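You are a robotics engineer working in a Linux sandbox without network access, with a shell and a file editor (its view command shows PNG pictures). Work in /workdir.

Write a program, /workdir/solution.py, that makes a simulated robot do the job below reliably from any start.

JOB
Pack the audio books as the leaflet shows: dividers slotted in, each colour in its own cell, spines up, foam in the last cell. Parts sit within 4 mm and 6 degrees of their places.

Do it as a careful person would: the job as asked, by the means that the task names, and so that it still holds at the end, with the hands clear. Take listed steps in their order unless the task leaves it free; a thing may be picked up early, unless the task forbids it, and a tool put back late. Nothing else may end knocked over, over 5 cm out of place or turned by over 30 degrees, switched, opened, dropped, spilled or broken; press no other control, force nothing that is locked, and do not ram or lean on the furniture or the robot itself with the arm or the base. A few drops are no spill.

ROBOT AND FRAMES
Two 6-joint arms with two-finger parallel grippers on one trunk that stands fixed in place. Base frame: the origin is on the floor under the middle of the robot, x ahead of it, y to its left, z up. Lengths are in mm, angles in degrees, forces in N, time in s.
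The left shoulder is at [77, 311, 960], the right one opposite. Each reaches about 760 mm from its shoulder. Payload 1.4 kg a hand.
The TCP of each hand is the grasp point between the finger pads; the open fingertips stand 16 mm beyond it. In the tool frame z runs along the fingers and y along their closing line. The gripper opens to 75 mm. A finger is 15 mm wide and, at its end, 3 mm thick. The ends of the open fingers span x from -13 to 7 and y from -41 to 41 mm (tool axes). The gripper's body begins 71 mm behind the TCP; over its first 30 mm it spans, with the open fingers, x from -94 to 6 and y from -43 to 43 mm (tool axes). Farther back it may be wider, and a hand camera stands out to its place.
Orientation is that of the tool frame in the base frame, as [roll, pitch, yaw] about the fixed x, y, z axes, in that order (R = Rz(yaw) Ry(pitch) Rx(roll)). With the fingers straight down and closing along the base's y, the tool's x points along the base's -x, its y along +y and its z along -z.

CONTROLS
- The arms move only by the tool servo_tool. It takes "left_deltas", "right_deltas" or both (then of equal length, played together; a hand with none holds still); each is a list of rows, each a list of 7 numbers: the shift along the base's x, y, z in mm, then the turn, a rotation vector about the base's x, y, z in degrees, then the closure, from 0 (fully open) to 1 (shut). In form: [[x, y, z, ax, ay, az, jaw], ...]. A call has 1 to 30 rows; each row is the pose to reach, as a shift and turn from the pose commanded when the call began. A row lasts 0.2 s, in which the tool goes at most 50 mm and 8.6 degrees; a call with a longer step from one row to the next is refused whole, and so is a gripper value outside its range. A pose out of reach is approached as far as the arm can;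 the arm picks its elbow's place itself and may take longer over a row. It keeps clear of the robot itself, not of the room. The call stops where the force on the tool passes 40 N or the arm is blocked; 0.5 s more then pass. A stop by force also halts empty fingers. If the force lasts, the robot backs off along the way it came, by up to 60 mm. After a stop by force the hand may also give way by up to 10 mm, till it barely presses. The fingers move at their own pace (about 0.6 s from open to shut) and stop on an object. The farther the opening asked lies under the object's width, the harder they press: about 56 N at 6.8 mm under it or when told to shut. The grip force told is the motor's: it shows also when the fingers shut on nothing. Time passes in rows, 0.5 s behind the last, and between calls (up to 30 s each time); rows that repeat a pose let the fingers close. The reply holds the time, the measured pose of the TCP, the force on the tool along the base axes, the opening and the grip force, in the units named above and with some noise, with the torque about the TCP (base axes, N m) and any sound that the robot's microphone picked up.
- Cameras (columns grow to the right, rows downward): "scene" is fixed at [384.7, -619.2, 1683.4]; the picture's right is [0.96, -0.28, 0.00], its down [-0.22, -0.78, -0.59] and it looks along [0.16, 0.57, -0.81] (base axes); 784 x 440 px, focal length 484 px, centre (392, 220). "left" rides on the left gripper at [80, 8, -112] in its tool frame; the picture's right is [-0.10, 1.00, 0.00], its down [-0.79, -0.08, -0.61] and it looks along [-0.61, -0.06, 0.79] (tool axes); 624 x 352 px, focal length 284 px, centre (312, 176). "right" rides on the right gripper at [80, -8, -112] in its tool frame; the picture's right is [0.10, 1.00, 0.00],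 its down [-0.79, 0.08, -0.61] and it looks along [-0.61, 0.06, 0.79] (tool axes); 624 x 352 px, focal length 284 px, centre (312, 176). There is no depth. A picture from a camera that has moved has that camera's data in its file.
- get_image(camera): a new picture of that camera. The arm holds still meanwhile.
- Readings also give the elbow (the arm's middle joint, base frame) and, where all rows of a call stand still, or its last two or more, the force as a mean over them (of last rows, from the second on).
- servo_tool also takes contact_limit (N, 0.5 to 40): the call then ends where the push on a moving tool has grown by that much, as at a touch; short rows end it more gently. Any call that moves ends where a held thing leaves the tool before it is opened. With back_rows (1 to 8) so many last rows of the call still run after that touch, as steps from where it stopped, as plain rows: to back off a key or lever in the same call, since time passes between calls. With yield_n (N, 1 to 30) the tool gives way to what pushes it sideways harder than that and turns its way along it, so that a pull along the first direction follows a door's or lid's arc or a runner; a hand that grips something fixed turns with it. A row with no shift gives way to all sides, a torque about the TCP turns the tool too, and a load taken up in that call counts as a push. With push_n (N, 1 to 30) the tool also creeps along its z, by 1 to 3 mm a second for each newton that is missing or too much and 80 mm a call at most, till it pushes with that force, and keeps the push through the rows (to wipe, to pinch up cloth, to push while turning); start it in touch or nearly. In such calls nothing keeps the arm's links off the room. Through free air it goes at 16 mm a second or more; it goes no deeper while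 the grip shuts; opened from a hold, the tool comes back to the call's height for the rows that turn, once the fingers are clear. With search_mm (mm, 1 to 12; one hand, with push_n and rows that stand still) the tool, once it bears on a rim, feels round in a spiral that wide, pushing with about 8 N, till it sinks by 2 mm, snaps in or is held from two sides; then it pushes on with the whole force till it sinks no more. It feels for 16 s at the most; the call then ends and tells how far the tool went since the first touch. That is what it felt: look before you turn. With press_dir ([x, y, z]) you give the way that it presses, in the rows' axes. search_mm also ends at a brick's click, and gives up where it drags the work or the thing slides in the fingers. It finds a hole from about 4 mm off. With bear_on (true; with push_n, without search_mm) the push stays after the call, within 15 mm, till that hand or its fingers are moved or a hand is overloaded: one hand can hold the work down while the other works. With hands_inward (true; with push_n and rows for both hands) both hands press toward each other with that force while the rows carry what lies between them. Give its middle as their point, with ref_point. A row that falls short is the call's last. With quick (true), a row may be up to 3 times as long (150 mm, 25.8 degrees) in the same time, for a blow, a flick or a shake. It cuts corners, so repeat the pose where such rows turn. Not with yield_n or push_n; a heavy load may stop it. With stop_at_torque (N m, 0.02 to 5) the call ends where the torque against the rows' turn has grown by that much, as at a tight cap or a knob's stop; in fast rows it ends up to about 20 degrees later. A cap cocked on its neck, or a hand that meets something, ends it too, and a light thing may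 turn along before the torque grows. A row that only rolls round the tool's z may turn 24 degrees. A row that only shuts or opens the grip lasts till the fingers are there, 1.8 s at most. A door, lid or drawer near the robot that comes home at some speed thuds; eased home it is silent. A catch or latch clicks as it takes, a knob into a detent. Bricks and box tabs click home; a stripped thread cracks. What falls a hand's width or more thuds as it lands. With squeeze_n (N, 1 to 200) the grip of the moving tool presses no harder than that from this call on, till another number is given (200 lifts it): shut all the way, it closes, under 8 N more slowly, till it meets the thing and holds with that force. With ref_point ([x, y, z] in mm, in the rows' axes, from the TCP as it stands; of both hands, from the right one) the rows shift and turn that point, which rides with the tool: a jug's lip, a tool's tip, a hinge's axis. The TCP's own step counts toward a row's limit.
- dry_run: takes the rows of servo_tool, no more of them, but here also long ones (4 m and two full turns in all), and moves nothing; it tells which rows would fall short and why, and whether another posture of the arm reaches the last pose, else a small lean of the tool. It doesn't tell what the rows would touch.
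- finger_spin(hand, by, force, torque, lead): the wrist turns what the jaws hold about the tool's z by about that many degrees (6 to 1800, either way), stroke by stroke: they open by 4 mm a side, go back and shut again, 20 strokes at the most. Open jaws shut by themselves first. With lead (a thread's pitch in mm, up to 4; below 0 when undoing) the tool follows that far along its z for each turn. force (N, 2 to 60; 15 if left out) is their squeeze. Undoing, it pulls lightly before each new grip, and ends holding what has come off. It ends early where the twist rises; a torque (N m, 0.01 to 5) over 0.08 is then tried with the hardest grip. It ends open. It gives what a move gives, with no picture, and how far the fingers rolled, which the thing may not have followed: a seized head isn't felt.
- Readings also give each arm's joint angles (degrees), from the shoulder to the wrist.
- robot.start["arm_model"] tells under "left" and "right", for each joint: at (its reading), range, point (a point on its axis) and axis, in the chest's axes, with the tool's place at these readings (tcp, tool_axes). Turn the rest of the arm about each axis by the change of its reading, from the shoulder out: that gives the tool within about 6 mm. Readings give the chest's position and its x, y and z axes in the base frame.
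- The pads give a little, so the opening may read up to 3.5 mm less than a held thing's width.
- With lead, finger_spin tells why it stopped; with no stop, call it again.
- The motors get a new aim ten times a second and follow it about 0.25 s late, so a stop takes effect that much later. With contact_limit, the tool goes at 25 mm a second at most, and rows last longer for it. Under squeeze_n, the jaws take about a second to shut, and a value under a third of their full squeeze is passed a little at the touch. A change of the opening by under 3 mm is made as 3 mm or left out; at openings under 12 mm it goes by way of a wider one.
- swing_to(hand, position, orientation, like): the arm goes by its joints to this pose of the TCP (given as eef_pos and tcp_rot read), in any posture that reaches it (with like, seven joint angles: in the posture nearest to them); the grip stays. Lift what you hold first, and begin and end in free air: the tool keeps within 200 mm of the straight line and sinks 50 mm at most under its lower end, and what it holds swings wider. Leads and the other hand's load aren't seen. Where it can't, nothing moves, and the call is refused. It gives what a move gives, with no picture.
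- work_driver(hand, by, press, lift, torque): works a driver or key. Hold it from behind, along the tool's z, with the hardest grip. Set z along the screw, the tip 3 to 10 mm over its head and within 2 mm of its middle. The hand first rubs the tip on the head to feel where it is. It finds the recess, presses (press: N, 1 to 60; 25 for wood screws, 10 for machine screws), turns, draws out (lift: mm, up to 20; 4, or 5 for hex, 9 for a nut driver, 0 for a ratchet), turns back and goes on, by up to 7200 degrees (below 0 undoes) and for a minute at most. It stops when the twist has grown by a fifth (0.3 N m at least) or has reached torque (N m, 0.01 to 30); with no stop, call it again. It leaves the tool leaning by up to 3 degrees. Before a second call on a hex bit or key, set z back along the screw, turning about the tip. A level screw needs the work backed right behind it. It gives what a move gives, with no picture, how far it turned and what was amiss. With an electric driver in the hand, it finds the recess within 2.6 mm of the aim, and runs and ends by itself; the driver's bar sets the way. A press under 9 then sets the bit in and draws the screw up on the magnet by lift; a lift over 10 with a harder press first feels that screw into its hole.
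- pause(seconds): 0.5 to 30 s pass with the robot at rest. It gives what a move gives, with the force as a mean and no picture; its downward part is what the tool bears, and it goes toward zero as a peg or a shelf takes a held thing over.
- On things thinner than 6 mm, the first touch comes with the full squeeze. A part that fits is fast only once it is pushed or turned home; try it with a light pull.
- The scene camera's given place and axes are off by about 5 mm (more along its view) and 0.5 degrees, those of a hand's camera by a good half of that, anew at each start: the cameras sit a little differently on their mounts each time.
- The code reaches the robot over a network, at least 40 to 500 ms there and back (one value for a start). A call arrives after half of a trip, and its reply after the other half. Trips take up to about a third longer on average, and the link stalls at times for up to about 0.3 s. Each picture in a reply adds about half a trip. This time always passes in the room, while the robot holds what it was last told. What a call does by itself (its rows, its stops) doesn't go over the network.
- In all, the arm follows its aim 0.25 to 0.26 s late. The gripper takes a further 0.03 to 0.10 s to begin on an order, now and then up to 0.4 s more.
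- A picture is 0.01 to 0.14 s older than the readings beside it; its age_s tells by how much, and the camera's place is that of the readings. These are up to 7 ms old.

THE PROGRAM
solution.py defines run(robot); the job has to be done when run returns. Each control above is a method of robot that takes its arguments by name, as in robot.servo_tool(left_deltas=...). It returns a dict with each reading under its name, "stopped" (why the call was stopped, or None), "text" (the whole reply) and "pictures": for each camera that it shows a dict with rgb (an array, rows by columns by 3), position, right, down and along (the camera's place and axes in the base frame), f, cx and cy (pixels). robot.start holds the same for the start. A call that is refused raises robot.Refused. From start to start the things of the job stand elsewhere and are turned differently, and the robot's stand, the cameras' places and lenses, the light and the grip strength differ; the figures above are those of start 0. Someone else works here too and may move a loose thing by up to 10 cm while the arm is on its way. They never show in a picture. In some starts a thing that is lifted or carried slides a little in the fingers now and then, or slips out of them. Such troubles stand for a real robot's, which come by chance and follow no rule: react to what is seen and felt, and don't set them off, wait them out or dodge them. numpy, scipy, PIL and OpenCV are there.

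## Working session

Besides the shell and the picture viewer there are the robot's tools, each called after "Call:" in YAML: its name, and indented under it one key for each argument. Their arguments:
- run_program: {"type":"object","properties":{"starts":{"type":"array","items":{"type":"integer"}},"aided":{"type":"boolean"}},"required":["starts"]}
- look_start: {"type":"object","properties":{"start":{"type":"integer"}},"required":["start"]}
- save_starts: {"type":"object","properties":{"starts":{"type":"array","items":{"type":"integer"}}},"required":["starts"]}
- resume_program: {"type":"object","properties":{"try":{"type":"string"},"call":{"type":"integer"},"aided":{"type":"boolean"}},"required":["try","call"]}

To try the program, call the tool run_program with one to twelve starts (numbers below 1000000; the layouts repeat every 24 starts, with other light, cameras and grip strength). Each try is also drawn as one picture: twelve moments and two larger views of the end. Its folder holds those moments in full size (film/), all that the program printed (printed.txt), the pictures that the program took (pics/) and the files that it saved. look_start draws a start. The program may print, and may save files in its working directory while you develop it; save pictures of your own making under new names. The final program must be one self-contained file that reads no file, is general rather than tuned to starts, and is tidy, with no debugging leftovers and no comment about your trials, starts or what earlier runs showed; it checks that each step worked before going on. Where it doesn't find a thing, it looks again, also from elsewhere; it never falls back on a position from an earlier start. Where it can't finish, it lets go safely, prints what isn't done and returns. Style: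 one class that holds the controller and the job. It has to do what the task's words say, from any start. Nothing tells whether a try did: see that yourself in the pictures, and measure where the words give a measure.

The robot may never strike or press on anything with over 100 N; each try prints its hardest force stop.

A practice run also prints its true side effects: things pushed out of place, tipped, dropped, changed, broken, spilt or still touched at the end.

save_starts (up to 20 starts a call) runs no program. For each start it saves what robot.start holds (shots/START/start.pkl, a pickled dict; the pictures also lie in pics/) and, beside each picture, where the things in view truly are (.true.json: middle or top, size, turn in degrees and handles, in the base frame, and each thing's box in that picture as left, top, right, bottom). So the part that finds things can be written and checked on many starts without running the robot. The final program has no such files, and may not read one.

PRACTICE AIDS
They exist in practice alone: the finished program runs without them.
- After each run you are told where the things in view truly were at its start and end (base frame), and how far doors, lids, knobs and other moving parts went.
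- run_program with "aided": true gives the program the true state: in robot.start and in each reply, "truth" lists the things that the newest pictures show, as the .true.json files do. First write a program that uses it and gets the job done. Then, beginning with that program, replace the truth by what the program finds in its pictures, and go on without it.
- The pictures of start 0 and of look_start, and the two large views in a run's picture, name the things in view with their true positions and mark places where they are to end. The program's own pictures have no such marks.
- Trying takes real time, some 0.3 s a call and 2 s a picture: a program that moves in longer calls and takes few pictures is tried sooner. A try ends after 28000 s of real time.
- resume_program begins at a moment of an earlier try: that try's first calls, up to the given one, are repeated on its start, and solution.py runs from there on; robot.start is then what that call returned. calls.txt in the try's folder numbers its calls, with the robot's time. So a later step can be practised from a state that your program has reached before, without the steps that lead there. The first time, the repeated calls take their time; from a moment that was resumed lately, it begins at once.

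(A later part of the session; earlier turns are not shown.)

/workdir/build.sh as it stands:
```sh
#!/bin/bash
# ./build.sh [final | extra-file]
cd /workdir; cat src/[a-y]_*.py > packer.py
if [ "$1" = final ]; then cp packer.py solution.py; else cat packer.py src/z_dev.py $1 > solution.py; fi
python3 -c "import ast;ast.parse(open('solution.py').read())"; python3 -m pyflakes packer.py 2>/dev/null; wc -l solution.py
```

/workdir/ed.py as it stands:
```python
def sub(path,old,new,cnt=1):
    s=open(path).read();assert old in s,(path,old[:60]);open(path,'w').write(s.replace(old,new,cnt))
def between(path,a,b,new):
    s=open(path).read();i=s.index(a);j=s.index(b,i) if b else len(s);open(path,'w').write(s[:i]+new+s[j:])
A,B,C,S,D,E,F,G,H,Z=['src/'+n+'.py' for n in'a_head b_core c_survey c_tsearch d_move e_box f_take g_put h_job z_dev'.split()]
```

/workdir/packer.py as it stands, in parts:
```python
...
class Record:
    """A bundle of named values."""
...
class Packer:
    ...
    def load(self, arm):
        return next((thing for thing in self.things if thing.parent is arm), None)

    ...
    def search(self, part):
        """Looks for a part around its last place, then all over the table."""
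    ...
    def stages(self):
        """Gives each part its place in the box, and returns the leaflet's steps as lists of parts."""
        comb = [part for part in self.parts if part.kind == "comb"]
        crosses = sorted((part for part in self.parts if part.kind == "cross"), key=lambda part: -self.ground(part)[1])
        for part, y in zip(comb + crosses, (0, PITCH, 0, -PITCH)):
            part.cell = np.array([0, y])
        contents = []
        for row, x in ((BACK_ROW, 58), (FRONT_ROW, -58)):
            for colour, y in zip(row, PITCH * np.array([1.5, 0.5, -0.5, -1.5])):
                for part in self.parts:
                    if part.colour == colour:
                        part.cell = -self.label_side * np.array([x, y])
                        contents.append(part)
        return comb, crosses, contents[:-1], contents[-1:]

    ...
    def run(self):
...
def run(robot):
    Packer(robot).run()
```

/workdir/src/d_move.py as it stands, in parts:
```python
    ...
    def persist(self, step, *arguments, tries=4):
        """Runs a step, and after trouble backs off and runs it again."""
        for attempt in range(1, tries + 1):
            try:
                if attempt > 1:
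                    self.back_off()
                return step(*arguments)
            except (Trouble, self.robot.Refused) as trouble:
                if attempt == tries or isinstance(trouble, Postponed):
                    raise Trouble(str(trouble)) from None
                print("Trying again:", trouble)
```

Call:
run_program:
  starts: [200,201,202,203,204,205,206,207]
  aided: true

```text
start 200: the program ran to its end; ended at 156 s after 60 calls; force stops 0; side effects: none; picture: runs/026_start200/film.png
truly, at the start (base frame, mm): cassette box middle [589.0, 17.0, 768.0], turned -97.0 degrees; comb divider middle [395.0, 392.0, 770.0], turned 0.0 degrees; cross divider middle [395.0, 432.0, 770.0], turned 0.0 degrees; cross divider middle [395.0, -332.0, 770.0], turned 0.0 degrees; cross divider middle [395.0, -372.0, 770.0], turned 0.0 degrees; boxed cassette middle [329.0, -205.0, 781.0], turned -90.0 degrees; boxed cassette middle [461.0, 345.0, 781.0], turned -90.0 degrees; boxed cassette middle [461.0, -285.0, 781.0], turned -90.0 degrees; boxed cassette middle [461.0, 305.0, 781.0], turned -90.0 degrees; boxed cassette middle [329.0, -245.0, 781.0], turned -90.0 degrees; boxed cassette middle [329.0, 345.0, 781.0], turned -90.0 degrees; boxed cassette middle [329.0, -285.0, 781.0], turned -90.0 degrees; boxed cassette middle [461.0, 265.0, 781.0], turned -90.0 degrees; boxed cassette middle [329.0, 305.0, 781.0], turned -90.0 degrees; boxed cassette middle [461.0, -205.0, 781.0], turned -90.0 degrees; boxed cassette middle [329.0, -165.0, 781.0], turned -90.0 degrees
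truly, at the end (base frame, mm): cassette box middle [414.0, -4.0, 768.0], turned -90.0 degrees; comb divider middle [397.0, 373.0, 772.0], turned 0.0 degrees; cross divider middle [395.0, 432.0, 770.0], turned 0.0 degrees; cross divider middle [395.0, -332.0, 770.0], turned 0.0 degrees; cross divider middle [395.0, -372.0, 770.0], turned 0.0 degrees; boxed cassette middle [329.0, -205.0, 781.0], turned -90.0 degrees; boxed cassette middle [461.0, 345.0, 781.0], turned -90.0 degrees; boxed cassette middle [461.0, -285.0, 781.0], turned -90.0 degrees; boxed cassette middle [461.0, 305.0, 781.0], turned -90.0 degrees; boxed cassette middle [329.0, -245.0, 781.0], turned -90.0 degrees; boxed cassette middle [329.0, 344.0, 781.0], turned -91.0 degrees; boxed cassette middle [329.0, -285.0, 781.0], turned -90.0 degrees; boxed cassette middle [461.0, 265.0, 781.0], turned -90.0 degrees; boxed cassette middle [329.0, 305.0, 781.0], turned -90.0 degrees; boxed cassette middle [461.0, -205.0, 781.0], turned -90.0 degrees; boxed cassette middle [329.0, -165.0, 781.0], turned -90.0 degrees

start 201: the program ran to its end; ended at 562 s after 218 calls; force stops 0; side effects: none; picture: runs/026_start201/film.png
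truly, at the start (base frame, mm): cassette box middle [647.0, 32.0, 768.0], turned 87.0 degrees; comb divider middle [495.0, 392.0, 770.0], turned 0.0 degrees; cross divider middle [495.0, 432.0, 770.0], turned 0.0 degrees; cross divider middle [495.0, -332.0, 770.0], turned 0.0 degrees; cross divider middle [495.0, -372.0, 770.0], turned 0.0 degrees; boxed cassette middle [429.0, -205.0, 781.0], turned -90.0 degrees; boxed cassette middle [561.0, 345.0, 781.0], turned -90.0 degrees; boxed cassette middle [561.0, -285.0, 781.0], turned -90.0 degrees; boxed cassette middle [561.0, 305.0, 781.0], turned -90.0 degrees; boxed cassette middle [429.0, -245.0, 781.0], turned -90.0 degrees; boxed cassette middle [429.0, 345.0, 781.0], turned -90.0 degrees; boxed cassette middle [429.0, -285.0, 781.0], turned -90.0 degrees; boxed cassette middle [561.0, 265.0, 781.0], turned -90.0 degrees; boxed cassette middle [429.0, 305.0, 781.0], turned -90.0 degrees; boxed cassette middle [561.0, -205.0, 781.0], turned -90.0 degrees; boxed cassette middle [429.0, -165.0, 781.0], turned -90.0 degrees
truly, at the end (base frame, mm): cassette box middle [454.0, 9.0, 768.0], turned 90.0 degrees; comb divider middle [454.0, 10.0, 773.0], turned -89.0 degrees; cross divider middle [453.0, 51.0, 773.0], turned 1.0 degrees; cross divider middle [453.0, 10.0, 773.0], turned 0.0 degrees; cross divider middle [455.0, -31.0, 773.0], turned 1.0 degrees; boxed cassette middle [429.0, -205.0, 781.0], turned -90.0 degrees; boxed cassette middle [561.0, 345.0, 781.0], turned -90.0 degrees; boxed cassette middle [561.0, -285.0, 781.0], turned -90.0 degrees; boxed cassette middle [561.0, 305.0, 781.0], turned -90.0 degrees; boxed cassette middle [429.0, -245.0, 781.0], turned -90.0 degrees; boxed cassette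 middle [429.0, 345.0, 781.0], turned -90.0 degrees; boxed cassette middle [429.0, -285.0, 781.0], turned -90.0 degrees; boxed cassette middle [561.0, 265.0, 781.0], turned -90.0 degrees; boxed cassette middle [429.0, 305.0, 781.0], turned -90.0 degrees; boxed cassette middle [561.0, -205.0, 781.0], turned -90.0 degrees; boxed cassette middle [429.0, -165.0, 781.0], turned -90.0 degrees

start 202: the program ran to its end; ended at 480 s after 212 calls; force stops 0; side effects: none; picture: runs/026_start202/film.png
truly, at the start (base frame, mm): cassette box middle [636.0, 51.0, 768.0], turned -91.0 degrees; comb divider middle [495.0, 442.0, 770.0], turned 0.0 degrees; cross divider middle [495.0, 482.0, 770.0], turned 0.0 degrees; cross divider middle [495.0, -282.0, 770.0], turned 0.0 degrees; cross divider middle [495.0, -322.0, 770.0], turned 0.0 degrees; boxed cassette middle [429.0, -155.0, 781.0], turned -90.0 degrees; boxed cassette middle [561.0, 395.0, 781.0], turned -90.0 degrees; boxed cassette middle [561.0, -235.0, 781.0], turned -90.0 degrees; boxed cassette middle [561.0, 355.0, 781.0], turned -90.0 degrees; boxed cassette middle [429.0, -195.0, 781.0], turned -90.0 degrees; boxed cassette middle [429.0, 395.0, 781.0], turned -90.0 degrees; boxed cassette middle [429.0, -235.0, 781.0], turned -90.0 degrees; boxed cassette middle [561.0, 315.0, 781.0], turned -90.0 degrees; boxed cassette middle [429.0, 355.0, 781.0], turned -90.0 degrees; boxed cassette middle [561.0, -155.0, 781.0], turned -90.0 degrees; boxed cassette middle [429.0, -115.0, 781.0], turned -90.0 degrees
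truly, at the end (base frame, mm): cassette box middle [454.0, 24.0, 768.0], turned -88.0 degrees; comb divider middle [455.0, 23.0, 773.0], turned -89.0 degrees; cross divider middle [453.0, 65.0, 773.0], turned 2.0 degrees; cross divider middle [455.0, 24.0, 773.0], turned 2.0 degrees; cross divider middle [456.0, -17.0, 773.0], turned 2.0 degrees; boxed cassette middle [429.0, -155.0, 781.0], turned -90.0 degrees; boxed cassette middle [559.0, 396.0, 781.0], turned -90.0 degrees; boxed cassette middle [561.0, -235.0, 781.0], turned -90.0 degrees; boxed cassette middle [560.0, 356.0, 781.0], turned -90.0 degrees; boxed cassette middle [429.0, -195.0, 781.0], turned -90.0 degrees; boxed cassette middle [428.0, 396.0, 781.0], turned -90.0 degrees; boxed cassette middle [429.0, -235.0, 781.0], turned -90.0 degrees; boxed cassette middle [560.0, 317.0, 781.0], turned -90.0 degrees; boxed cassette middle [428.0, 356.0, 781.0], turned -90.0 degrees; boxed cassette middle [561.0, -155.0, 781.0], turned -90.0 degrees; boxed cassette middle [429.0, -115.0, 781.0], turned -90.0 degrees

start 203: the program ran to its end; ended at 564 s after 235 calls; force stops 0; side effects: none; picture: runs/026_start203/film.png
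truly, at the start (base frame, mm): cassette box middle [597.0, 41.0, 768.0], turned -99.0 degrees; comb divider middle [395.0, 442.0, 770.0], turned 0.0 degrees; cross divider middle [395.0, 482.0, 770.0], turned 0.0 degrees; cross divider middle [395.0, -282.0, 770.0], turned 0.0 degrees; cross divider middle [395.0, -322.0, 770.0], turned 0.0 degrees; boxed cassette middle [329.0, -155.0, 781.0], turned -90.0 degrees; boxed cassette middle [461.0, 395.0, 781.0], turned -90.0 degrees; boxed cassette middle [461.0, -235.0, 781.0], turned -90.0 degrees; boxed cassette middle [461.0, 355.0, 781.0], turned -90.0 degrees; boxed cassette middle [329.0, -195.0, 781.0], turned -90.0 degrees; boxed cassette middle [329.0, 395.0, 781.0], turned -90.0 degrees; boxed cassette middle [329.0, -235.0, 781.0], turned -90.0 degrees; boxed cassette middle [461.0, 315.0, 781.0], turned -90.0 degrees; boxed cassette middle [329.0, 355.0, 781.0], turned -90.0 degrees; boxed cassette middle [461.0, -155.0, 781.0], turned -90.0 degrees; boxed cassette middle [329.0, -115.0, 781.0], turned -90.0 degrees
truly, at the end (base frame, mm): cassette box middle [406.0, 21.0, 768.0], turned -90.0 degrees; comb divider middle [407.0, 22.0, 773.0], turned -90.0 degrees; cross divider middle [406.0, 62.0, 773.0], turned 0.0 degrees; cross divider middle [407.0, 21.0, 773.0], turned 0.0 degrees; cross divider middle [407.0, -20.0, 773.0], turned 0.0 degrees; boxed cassette middle [329.0, -157.0, 781.0], turned -90.0 degrees; boxed cassette middle [461.0, 396.0, 781.0], turned -90.0 degrees; boxed cassette middle [461.0, -237.0, 781.0], turned -90.0 degrees; boxed cassette middle [461.0, 355.0, 781.0], turned -90.0 degrees; boxed cassette middle [329.0, -197.0, 781.0], turned -90.0 degrees; boxed cassette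 middle [329.0, 396.0, 781.0], turned -90.0 degrees; boxed cassette middle [329.0, -237.0, 781.0], turned -90.0 degrees; boxed cassette middle [461.0, 315.0, 781.0], turned -90.0 degrees; boxed cassette middle [329.0, 356.0, 781.0], turned -90.0 degrees; boxed cassette middle [461.0, -156.0, 781.0], turned -90.0 degrees; boxed cassette middle [329.0, -117.0, 781.0], turned -90.0 degrees

start 204: the program ran to its end; ended at 489 s after 231 calls; force stops 0; side effects: none; picture: runs/026_start204/film.png
truly, at the start (base frame, mm): cassette box middle [582.0, 74.0, 768.0], turned -94.0 degrees; comb divider middle [395.0, 442.0, 770.0], turned 0.0 degrees; cross divider middle [395.0, 482.0, 770.0], turned 0.0 degrees; cross divider middle [395.0, -282.0, 770.0], turned 0.0 degrees; cross divider middle [395.0, -322.0, 770.0], turned 0.0 degrees; boxed cassette middle [329.0, -155.0, 781.0], turned -90.0 degrees; boxed cassette middle [461.0, 395.0, 781.0], turned -90.0 degrees; boxed cassette middle [461.0, -235.0, 781.0], turned -90.0 degrees; boxed cassette middle [461.0, 355.0, 781.0], turned -90.0 degrees; boxed cassette middle [329.0, -195.0, 781.0], turned -90.0 degrees; boxed cassette middle [329.0, 395.0, 781.0], turned -90.0 degrees; boxed cassette middle [329.0, -235.0, 781.0], turned -90.0 degrees; boxed cassette middle [461.0, 315.0, 781.0], turned -90.0 degrees; boxed cassette middle [329.0, 355.0, 781.0], turned -90.0 degrees; boxed cassette middle [461.0, -155.0, 781.0], turned -90.0 degrees; boxed cassette middle [329.0, -115.0, 781.0], turned -90.0 degrees
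truly, at the end (base frame, mm): cassette box middle [407.0, 17.0, 768.0], turned -89.0 degrees; comb divider middle [407.0, 16.0, 773.0], turned -89.0 degrees; cross divider middle [406.0, 58.0, 773.0], turned 1.0 degrees; cross divider middle [409.0, 17.0, 773.0], turned 1.0 degrees; cross divider middle [408.0, -24.0, 773.0], turned 1.0 degrees; boxed cassette middle [328.0, -155.0, 781.0], turned -90.0 degrees; boxed cassette middle [461.0, 395.0, 781.0], turned -90.0 degrees; boxed cassette middle [460.0, -236.0, 781.0], turned -90.0 degrees; boxed cassette middle [461.0, 355.0, 781.0], turned -90.0 degrees; boxed cassette middle [328.0, -195.0, 781.0], turned -90.0 degrees; boxed cassette middle [329.0, 395.0, 781.0], turned -90.0 degrees; boxed cassette middle [328.0, -235.0, 781.0], turned -90.0 degrees; boxed cassette middle [461.0, 315.0, 781.0], turned -90.0 degrees; boxed cassette middle [329.0, 355.0, 781.0], turned -90.0 degrees; boxed cassette middle [460.0, -156.0, 781.0], turned -90.0 degrees; boxed cassette middle [329.0, -115.0, 781.0], turned -90.0 degrees

start 205: the program ran to its end; ended at 457 s after 218 calls; force stops 0; side effects: none; picture: runs/026_start205/film.png
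truly, at the start (base frame, mm): cassette box middle [621.0, 90.0, 768.0], turned 93.0 degrees; comb divider middle [495.0, 442.0, 770.0], turned 0.0 degrees; cross divider middle [495.0, 482.0, 770.0], turned 0.0 degrees; cross divider middle [495.0, -282.0, 770.0], turned 0.0 degrees; cross divider middle [495.0, -322.0, 770.0], turned 0.0 degrees; boxed cassette middle [429.0, -155.0, 781.0], turned -90.0 degrees; boxed cassette middle [561.0, 395.0, 781.0], turned -90.0 degrees; boxed cassette middle [561.0, -235.0, 781.0], turned -90.0 degrees; boxed cassette middle [561.0, 355.0, 781.0], turned -90.0 degrees; boxed cassette middle [429.0, -195.0, 781.0], turned -90.0 degrees; boxed cassette middle [429.0, 395.0, 781.0], turned -90.0 degrees; boxed cassette middle [429.0, -235.0, 781.0], turned -90.0 degrees; boxed cassette middle [561.0, 315.0, 781.0], turned -90.0 degrees; boxed cassette middle [429.0, 355.0, 781.0], turned -90.0 degrees; boxed cassette middle [561.0, -155.0, 781.0], turned -90.0 degrees; boxed cassette middle [429.0, -115.0, 781.0], turned -90.0 degrees
truly, at the end (base frame, mm): cassette box middle [458.0, 24.0, 768.0], turned 92.0 degrees; comb divider middle [457.0, 24.0, 773.0], turned -88.0 degrees; cross divider middle [455.0, 64.0, 773.0], turned 2.0 degrees; cross divider middle [458.0, 24.0, 773.0], turned 2.0 degrees; cross divider middle [460.0, -17.0, 773.0], turned 2.0 degrees; boxed cassette middle [429.0, -155.0, 781.0], turned -90.0 degrees; boxed cassette middle [560.0, 395.0, 781.0], turned -90.0 degrees; boxed cassette middle [561.0, -235.0, 781.0], turned -90.0 degrees; boxed cassette middle [560.0, 355.0, 781.0], turned -90.0 degrees; boxed cassette middle [429.0, -195.0, 781.0], turned -90.0 degrees; boxed cassette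 middle [428.0, 395.0, 781.0], turned -90.0 degrees; boxed cassette middle [429.0, -235.0, 781.0], turned -90.0 degrees; boxed cassette middle [560.0, 315.0, 781.0], turned -90.0 degrees; boxed cassette middle [428.0, 355.0, 781.0], turned -90.0 degrees; boxed cassette middle [561.0, -155.0, 781.0], turned -90.0 degrees; boxed cassette middle [429.0, -115.0, 781.0], turned -90.0 degrees

start 206: the program ran to its end; ended at 602 s after 289 calls; force stops 0; side effects: none; picture: runs/026_start206/film.png
truly, at the start (base frame, mm): cassette box middle [618.0, 27.0, 768.0], turned 28.0 degrees; comb divider middle [445.0, 392.0, 770.0], turned 0.0 degrees; cross divider middle [445.0, 432.0, 770.0], turned 0.0 degrees; cross divider middle [445.0, -332.0, 770.0], turned 0.0 degrees; cross divider middle [445.0, -372.0, 770.0], turned 0.0 degrees; boxed cassette middle [379.0, -205.0, 781.0], turned -90.0 degrees; boxed cassette middle [511.0, 345.0, 781.0], turned -90.0 degrees; boxed cassette middle [511.0, -285.0, 781.0], turned -90.0 degrees; boxed cassette middle [511.0, 305.0, 781.0], turned -90.0 degrees; boxed cassette middle [379.0, -245.0, 781.0], turned -90.0 degrees; boxed cassette middle [379.0, 345.0, 781.0], turned -90.0 degrees; boxed cassette middle [379.0, -285.0, 781.0], turned -90.0 degrees; boxed cassette middle [511.0, 265.0, 781.0], turned -90.0 degrees; boxed cassette middle [379.0, 305.0, 781.0], turned -90.0 degrees; boxed cassette middle [511.0, -205.0, 781.0], turned -90.0 degrees; boxed cassette middle [379.0, -165.0, 781.0], turned -90.0 degrees
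truly, at the end (base frame, mm): cassette box middle [423.0, -14.0, 768.0], turned 90.0 degrees; comb divider middle [422.0, -15.0, 773.0], turned -90.0 degrees; cross divider middle [423.0, 27.0, 773.0], turned -1.0 degrees; cross divider middle [422.0, -15.0, 773.0], turned 0.0 degrees; cross divider middle [422.0, -55.0, 773.0], turned 0.0 degrees; boxed cassette middle [379.0, -206.0, 781.0], turned -90.0 degrees; boxed cassette middle [551.0, 220.0, 781.0], turned -91.0 degrees; boxed cassette middle [511.0, -286.0, 781.0], turned -90.0 degrees; boxed cassette middle [528.0, 181.0, 781.0], turned -91.0 degrees; boxed cassette middle [379.0, -246.0, 781.0], turned -90.0 degrees; boxed cassette middle [403.0, 223.0, 781.0], turned -91.0 degrees; boxed cassette middle [379.0, -286.0, 781.0], turned -90.0 degrees; boxed cassette middle [529.0, 141.0, 781.0], turned -91.0 degrees; boxed cassette middle [403.0, 183.0, 781.0], turned -91.0 degrees; boxed cassette middle [511.0, -206.0, 781.0], turned -90.0 degrees; boxed cassette middle [379.0, -166.0, 781.0], turned -90.0 degrees

start 207: the program ran to its end; ended at 490 s after 218 calls; force stops 0; side effects: none; picture: runs/026_start207/film.png
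truly, at the start (base frame, mm): cassette box middle [619.0, 55.0, 768.0], turned -81.0 degrees; comb divider middle [495.0, 442.0, 770.0], turned 0.0 degrees; cross divider middle [495.0, 482.0, 770.0], turned 0.0 degrees; cross divider middle [495.0, -282.0, 770.0], turned 0.0 degrees; cross divider middle [495.0, -322.0, 770.0], turned 0.0 degrees; boxed cassette middle [429.0, -155.0, 781.0], turned -90.0 degrees; boxed cassette middle [561.0, 395.0, 781.0], turned -90.0 degrees; boxed cassette middle [561.0, -235.0, 781.0], turned -90.0 degrees; boxed cassette middle [561.0, 355.0, 781.0], turned -90.0 degrees; boxed cassette middle [429.0, -195.0, 781.0], turned -90.0 degrees; boxed cassette middle [429.0, 395.0, 781.0], turned -90.0 degrees; boxed cassette middle [429.0, -235.0, 781.0], turned -90.0 degrees; boxed cassette middle [561.0, 315.0, 781.0], turned -90.0 degrees; boxed cassette middle [429.0, 355.0, 781.0], turned -90.0 degrees; boxed cassette middle [561.0, -155.0, 781.0], turned -90.0 degrees; boxed cassette middle [429.0, -115.0, 781.0], turned -90.0 degrees
truly, at the end (base frame, mm): cassette box middle [455.0, 24.0, 768.0], turned -90.0 degrees; comb divider middle [456.0, 24.0, 773.0], turned -90.0 degrees; cross divider middle [457.0, 65.0, 773.0], turned 0.0 degrees; cross divider middle [457.0, 23.0, 773.0], turned 0.0 degrees; cross divider middle [456.0, -18.0, 773.0], turned 0.0 degrees; boxed cassette middle [429.0, -156.0, 781.0], turned -90.0 degrees; boxed cassette middle [557.0, 393.0, 781.0], turned -89.0 degrees; boxed cassette middle [561.0, -236.0, 781.0], turned -90.0 degrees; boxed cassette middle [558.0, 353.0, 781.0], turned -89.0 degrees; boxed cassette middle [429.0, -197.0, 781.0], turned -90.0 degrees; boxed cassette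 middle [429.0, -237.0, 781.0], turned -90.0 degrees; boxed cassette middle [559.0, 313.0, 781.0], turned -89.0 degrees; boxed cassette middle [561.0, -156.0, 781.0], turned -90.0 degrees; boxed cassette middle [429.0, -117.0, 781.0], turned -90.0 degrees; boxed cassette middle [561.0, -196.0, 781.0], turned -90.0 degrees; boxed cassette middle [427.0, 270.0, 781.0], turned -89.0 degrees
```

```bash
cd /workdir && for d in runs/026_start*; do echo "== $d"; grep -E 'DROP|Not packed|Stopping|Left for|HANDOVER|REGRIP|SETDOWN|Trying|packed|Error|stopped in|FOUND|False|lean=-?[1-9]|roll=-?[1-9]|GRIP.*none' $d/log.txt | grep -v slipped | sed 's/ divider//;s/Trying again/T/;s/serves=//;s/ cost=.*#/ #/' | cut -c1-110 | head -18; done; tail -12 runs/026_start200/log.txt | cut -c1-150
```

```text
== runs/026_start200
DROP comb [334.8, 392.4, 913.2]
FOUND True comb [393.8 399.9 761.3  54.1   0.1  -0.2] m=0.52
GRIP comb none
TypeError: Value after * must be an iterable, not NoneType
== runs/026_start201
DROP comb [434.7, 391.2, 844.1]
FOUND True comb [496.8 386.4 746.6  -0.   -0.2   0.1] m=0.69
DROP cross [425.8, 433.1, 909.1]
FOUND True cross [494.9 426.3 747.2   0.8   0.5   0. ] m=0.69
DROP cross [425.0, -332.4, 882.5]
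FOUND True cross [ 495.9 -339.2  746.7    3.1   -0.1   -0. ] m=0.75
DROP cross [426.6, -372.3, 834.4]
FOUND True cross [ 497.2 -379.7  746.9    1.5   -0.1   -0. ] m=0.79
packed 0
== runs/026_start202
DROP comb [433.6, 442.7, 909.7]
FOUND True comb [498.  451.5 748.   12.2   0.1  -0.5] m=0.49
DROP cross [423.8, 484.8, 820.7]
FOUND True cross [503.3 478.4 747.   -2.1   0.2  -0.7] m=0.59
DROP cross [429.1, -284.9, 843.0]
FOUND True cross [ 497.  -287.   746.5    3.4   -0.    -0.5] m=0.87
DROP cross [429.4, -324.0, 866.0]
FOUND True cross [ 496.9 -327.7  746.8    2.8   -0.1   -0.5] m=0.76
packed 0
== runs/026_start203
DROP comb [333.7, 447.6, 891.5]
FOUND True comb [399.9 436.9 746.7  -4.8   0.   -0.2] m=0.71
DROP cross [329.9, 490.8, 881.8]
FOUND True cross [400.8 477.3 746.8  -5.4   0.1  -0.3] m=0.75
DROP cross [325.3, -284.5, 837.8]
FOUND True cross [ 395.4 -287.6  746.2    2.2   -0.2   -0.3] m=0.59
DROP cross [325.3, -325.8, 838.0]
FOUND True cross [ 396.  -327.2  746.8    3.9   -0.1   -0.2] m=0.77
packed 0
== runs/026_start204
T: the box isn't where it was
DROP comb [335.2, 435.3, 885.1]
FOUND True comb [403.  436.9 746.9  -3.5  -0.2  -0.3] m=0.70
DROP cross [324.9, 473.2, 840.4]
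FOUND True cross [404.1 473.9 747.4  -8.8   0.1  -0.2] m=0.63
DROP cross [327.2, -283.4, 907.5]
FOUND True cross [ 401.5 -287.5  747.1    5.9   -0.1   -0.4] m=0.83
DROP cross [328.6, -319.3, 900.1]
FOUND True cross [ 401.  -329.3  746.9   -5.9    0.    -0.4] m=0.58
packed 0
== runs/026_start205
DROP comb [432.3, 439.0, 894.6]
FOUND True comb [494.1 444.  747.1   6.4  -0.2  -0. ] m=0.58
DROP cross [429.3, 481.6, 909.0]
FOUND True cross [496.2 480.8 747.   -2.   -0.1  -0.1] m=0.54
DROP cross [435.9, -205.8, 908.3]
FOUND True cross [ 493.  -283.4  746.3    2.4    0.2   -0.3] m=0.67
DROP cross [430.7, -322.8, 910.3]
FOUND True cross [ 491.2 -323.8  747.    -1.3   -0.2   -0.4] m=0.57
packed 0
== runs/026_start206
T: the box isn't where it was
DROP comb [389.6, 394.2, 858.9]
FOUND True comb [432.5 392.9 746.4  -3.4  -0.1   0.5] m=0.79
DROP cross [399.3, 375.9, 908.8]
FOUND True cross [429.  425.3 748.6 -15.4  -0.2   0.5] m=0.35
T: the cross caught on the rim
T: the cross caught on the rim
T: the cross caught on the rim
T: the far end of the cross doesn't go in
T: the far end of the cross doesn't go in
DROP cross [376.9, -334.2, 861.4]
FOUND True cross [ 436.7 -330.5  747.    -2.7   -0.2    0.5] m=0.91
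DROP cross [381.8, -375.4, 887.1]
FOUND True cross [ 437.9 -370.1  747.2    5.3   -0.2    0.6] m=0.84
packed 0
== runs/026_start207
DROP comb [436.0, 449.2, 838.6]
FOUND True comb [483.1 457.5 748.   12.1   0.1   0.8] m=0.57
DROP cross [441.4, 435.9, 911.8]
FOUND True cross [486.6 486.1 748.3  -6.   -0.1   1.3] m=0.49
DROP cross [428.4, -284.6, 902.4]
FOUND True cross [ 494.5 -272.   746.4    5.4   -0.1    1. ] m=0.65
DROP cross [424.2, -324.0, 850.8]
FOUND True cross [ 493.  -312.6  746.8    4.4   -0.3    0.9] m=0.56
packed 0
  File "solution.py", line 1516, in packing_slack
    way = self.way_in(part, arm)
  File "solution.py", line 1812, in way_in
    return Record(over=at(5, upper, tall + 34, 8), aim=at(5, upper, tall + 5, 8), across=1.0,
                       ~~^^^^^^^^^^^^^^^^^^^^^^^^
  File "solution.py", line 1805, in at
    return self.goal(part, arm) @ pose((inward - half, aside, height), (0, -slant, 0)) @ pose((half, 0, 0))
           ~~~~~~~~~^^^^^^^^^^^
  File "solution.py", line 1793, in goal
    return pose((*part.spot, FLOOR), (0, 0, turn))
                ^^^^^^^^^^^^^^^^^^^
TypeError: Value after * must be an iterable, not NoneType
```

```bash
cd /workdir && grep -v "^      " runs/026_start206/log.txt | sed -n '5,62p' | cut -c1-140
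```

```text
SURVEY box [605.4  31.5 -61.6] foam [630.1 252.7 -44.5] 0.72 pur pur whi gre yel blu red com cro ora red gre blu ora whi yel cro cro foa
WALL left [-75.  -85.3  50.4   0.  160.    0. ] 9/9 from [605.4  31.5 -61.6] #24
Trying again: the box isn't where it was
   place box [542.3  18.9] -73 0.47
WALL left [-25.  -85.3  50.4   0.  160.    0. ] 8/8 from [544.8  18.6 -72.9] #38
   closed 10.8
LABEL 1 box [408.6   6.6   1.5] #61
GRIP comb divider left at=[-62.    0.   46.8] tilt=8 lean=0 roll=0 open=22 serves=True cost=8 #61
   closed 2.0
DROP comb divider [389.6, 394.2, 858.9]
Trying again: the comb divider slipped out of the fingers
SEARCH 1 comb divider [432.9 393.3 810.6]
FOUND True comb divider [432.5 392.9 746.4  -3.4  -0.1   0.5] m=0.79
GRIP comb divider left at=[-62.    0.   46.8] tilt=8 lean=0 roll=0 open=22 serves=True cost=8 #77
   closed 2.0
   glide [-45.7 389.4 123.3] [121.3 384.3 124.3] #85
   seen [-1.2 87.  87.3] [  1.4 -79.3 102.1] in hand [-62.8   0.   44.8  -0.  171.9  -0.1] #88
   settle [-0.2 83.2 60.2] [ -0.  -82.9  77.8] #91
   glide [-0.8 82.8 47.6] [ -0.7 -83.2  65.1] #92
   seen [-0.6 82.8 47.1] [ -0.5 -83.4  64.1] in hand [-63.2  -0.1  45.5  -0.1 171.8   0. ] #94
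   glide [ 0.4 83.7 45.4] [ -0.4 -83.3  46.2] #95
   seen [ 1.2 84.2 45.7] [  0.1 -82.8  47.3] in hand [-63.   -0.1  43.9  -0.1 172.2   0.1] #97
   glide [ 0.5 83.2 10. ] [  0.1 -83.8  10.8] #98
   seen [ 1.3 83.7  9.3] [  0.8 -83.3  10.2] in hand [-63.4  -0.1  44.3  -0.1 172.3   0.1] #100
INSPECT comb divider m=0.78 [-0.8  1.6 -0.1  2.4  0.   0. ] True #104
GRIP cross divider left at=[-68.    0.   46.8] tilt=8 lean=0 roll=0 open=22 serves=True cost=8 #104
   closed 2.0
   glide [-85.  430.2 122.2] [149.9 425.7 124.2] #111
   !! call 112 256.3 heard: thud [[399.3, 375.9, 908.8]]
DROP cross divider [399.3, 375.9, 908.8]
Trying again: the cross divider slipped out of the fingers
SEARCH 2 cross divider [448.7 372.7 861.3]
FOUND True cross divider [429.  425.3 748.6 -15.4  -0.2   0.5] m=0.35
GRIP cross divider left at=[-68.    0.   46.8] tilt=8 lean=0 roll=0 open=22 serves=True cost=8 #120
   closed 2.9
   glide [-94.4 443.8 106.7] [140.  437.8  92.1] #128
   seen [-118.9   41.4   92.4] [115.7  43.8 105.5] in hand [-67.1  -0.2  42.6  -0.1 171.2   0. ] #131
   settle [-116.9   41.    60.1] [117.5  40.8  77.1] #132
   glide [-112.4   38.3   51.9] [121.7  38.7  72.6] #133
   seen [-114.1   39.8   53.1] [119.9  40.5  74.4] in hand [-66.7  -0.2  41.1  -0.1 171.4   0. ] #135
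Trying again: the cross divider caught on the rim
   glide [-112.6   38.2  120.6] [121.4  39.6 142.1] #136
   seen [-114.7   41.6   82.3] [119.7  41.6  98.3] in hand [-67.4  -0.3  42.9   0.  171.2   0.1] #139
   settle [-117.5   40.7   61.1] [116.9  41.4  79. ] #144
   glide [-114.5   40.1   52.4] [119.8  40.5  71. ] #145
   seen [-116.6   40.4   54.1] [117.7  41.3  71.7] in hand [-66.2  -0.3  41.1   0.  170.9   0.1] #147
Trying again: the cross divider caught on the rim
   glide [-116.3   40.   123.3] [118.   40.3 141.6] #148
   seen [-115.5   41.7   84.6] [118.7  41.4 104. ] in hand [-67.2  -0.3  42.8   0.  171.3   0.2] #151
   settle [-117.4   41.1   60.4] [117.   40.6  76.6] #152
   glide [-114.8   39.9   52.1] [119.3  40.1  72.4] #153
   seen [-116.5   43.2   53.2] [117.7  43.2  72.5] in hand [-66.4  -0.3  41.5   0.  171.    0.2] #155
Trying again: the cross divider caught on the rim
   glide [-115.4   42.7  124.3] [118.6  42.6 145. ] #156
   seen [-113.6   42.3   86.7] [120.6  41.8 106.4] in hand [-67.5  -0.3  43.5   0.1 171.3   0.2] #159
   settle [-116.5   40.8   61.4] [117.8  40.6  79.7] #162
   glide [-112.5   36.4   49.7] [121.5  36.7  71.3] #163
   seen [-113.9   37.1   50.3] [120.3  39.   69.6] in hand [-66.5  -0.4  41.8   0.1 171.    0.2] #165
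```

View /workdir/runs/026_start206/film.png

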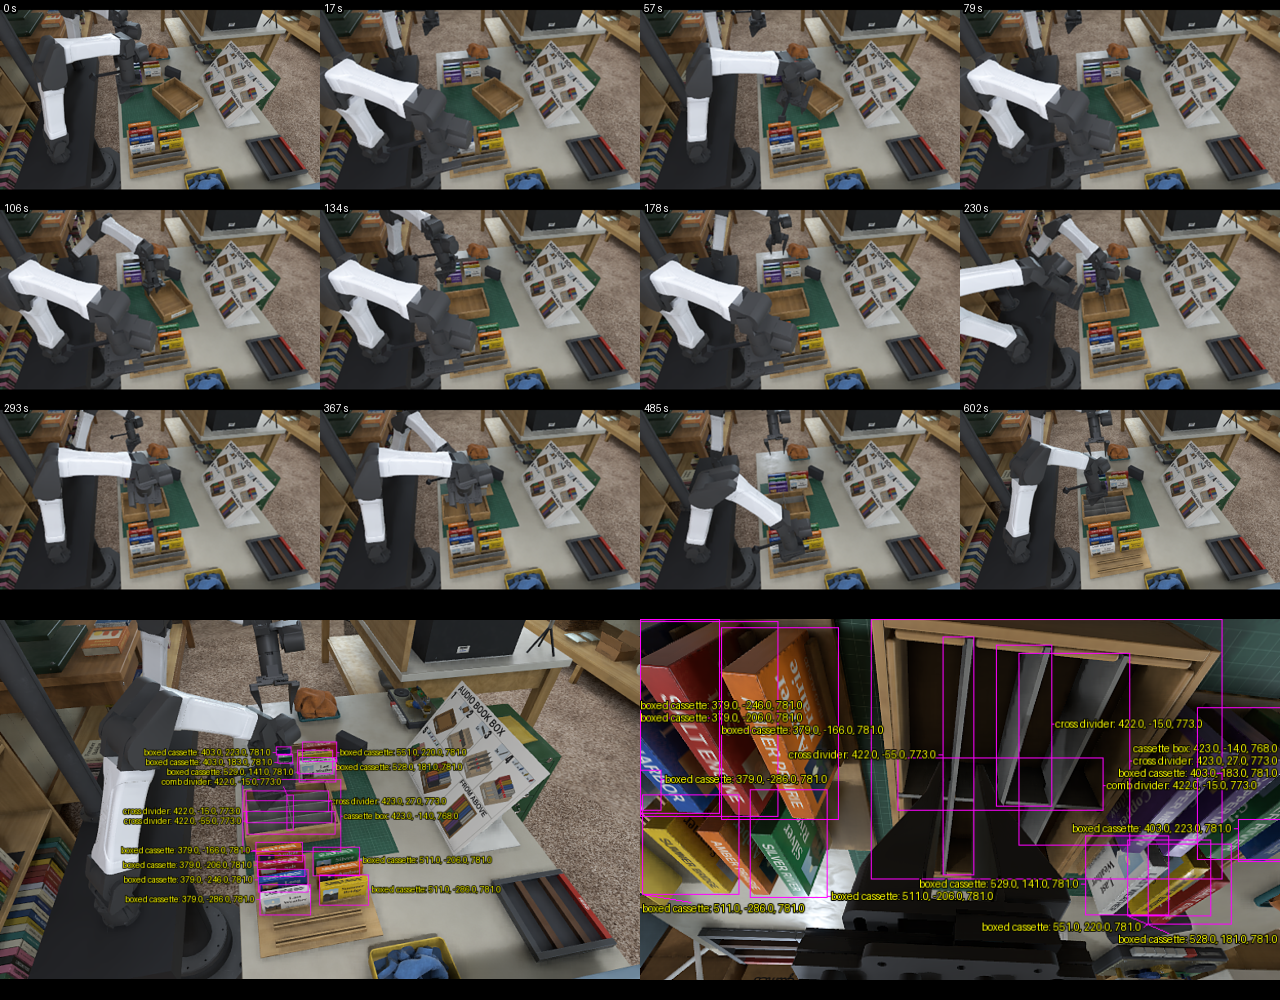

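```bash
cd /workdir && cat > e1.py <<'EOF'
from ed import *
sub(H,"            part.cell = np.array([0, y])","            part.cell = part.spot = np.array([0, y])")
sub(H,"part.cell = -self.label_side","part.cell = part.spot = -self.label_side")
EOF
python3 e1.py
cat > ex6.py <<'EOF'
SHARE={'comb':0.6,'cross':0.6,'cassette':0.3,'foam':1}
def _main(P):
    rng=np.random.default_rng(int(abs(P.robot.start['left_eef_pos'][2])*10+abs(P.robot.start['right_eef_pos'][2])*1000))
    raw=P.robot.servo_tool;st=Record(calls=0,done=set())
    def servo_tool(**k):
        arm=next(a for a in P.arms if a.name+'_deltas' in k);part=P.load(arm)
        if any(part is p for p in P.parts) and id(part) not in st.done and sys._getframe(3).f_code.co_name=='travel':
            rows=k[arm.name+'_deltas'];st.done.add(id(part))
            if rng.uniform()<SHARE[part.kind]:
                n=min(int(rng.integers(2,7)),len(rows)-1);c=1-(arm.width+14+10*(part.kind=='foam'))/75
                rows=[r[:6]+[r[6] if i<n else c] for i,r in enumerate((rows+rows[-1:]*2)[:n+2])]
                rep=dict(raw(**{arm.name+'_deltas':rows}));rep['stopped']='slip';rep['text']+=' the held thing left the tool'
                print('DROP',part.name,rep[arm.name+'_eef_pos']);return rep
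        return raw(**k)
    P.robot.servo_tool=servo_tool
    P.run()
EOF
./build.sh ex6.py
cat > summ2.sh <<'EOF'
#!/bin/bash
for d in runs/$1_start*; do echo "== $d"; grep -E 'DROP|Not packed|Stopping|Left for|HANDOVER|REGRIP|SETDOWN|Trying|packed|Error|stopped in|FOUND|False|lean=-?[1-9]|roll=-?[1-9]|GRIP.*none' $d/log.txt | grep -v slipped | python3 brief.py | head -${2:-30}; done
EOF
cat > brief.py <<'EOF'
import sys,re
out=[]
for l in sys.stdin:
    l=l.strip();l=re.sub(r' (divider|cassette)','',l);l=l.replace('Trying again: the','T:').replace('Left for later: the','LATER:')
    if l.startswith('DROP'): out.append('\n'+' '.join(l.split()[:2])+':');continue
    if l.startswith('FOUND'):
        v=[float(x) for x in re.search(r'\[(.*)\]',l).group(1).split()];out.append(('F' if 'True' in l else 'notF')+str([round(x) for x in v]).replace(' ',''));continue
    if l.startswith('GRIP') and 'none' not in l:
        out.append('G(%s %s)'%(re.search(r'lean=(\S+) roll=(\S+)',l).expand(r'l\1 r\2'),l.split('#')[-1]));continue
    if l.startswith(('HANDOVER','REGRIP','SETDOWN')): out.append(' '.join(l.split()[:2]));continue
    if l.startswith('GRIP'): out.append('NOGRIP');continue
    out.append('|'+l[:70]+'|')
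for l in ' '.join(out).split('\n'):
    if l.strip(): print(l[:int(sys.argv[1]) if len(sys.argv)>1 else 420])
EOF
chmod +x summ2.sh
```

```text
2147 solution.py
```

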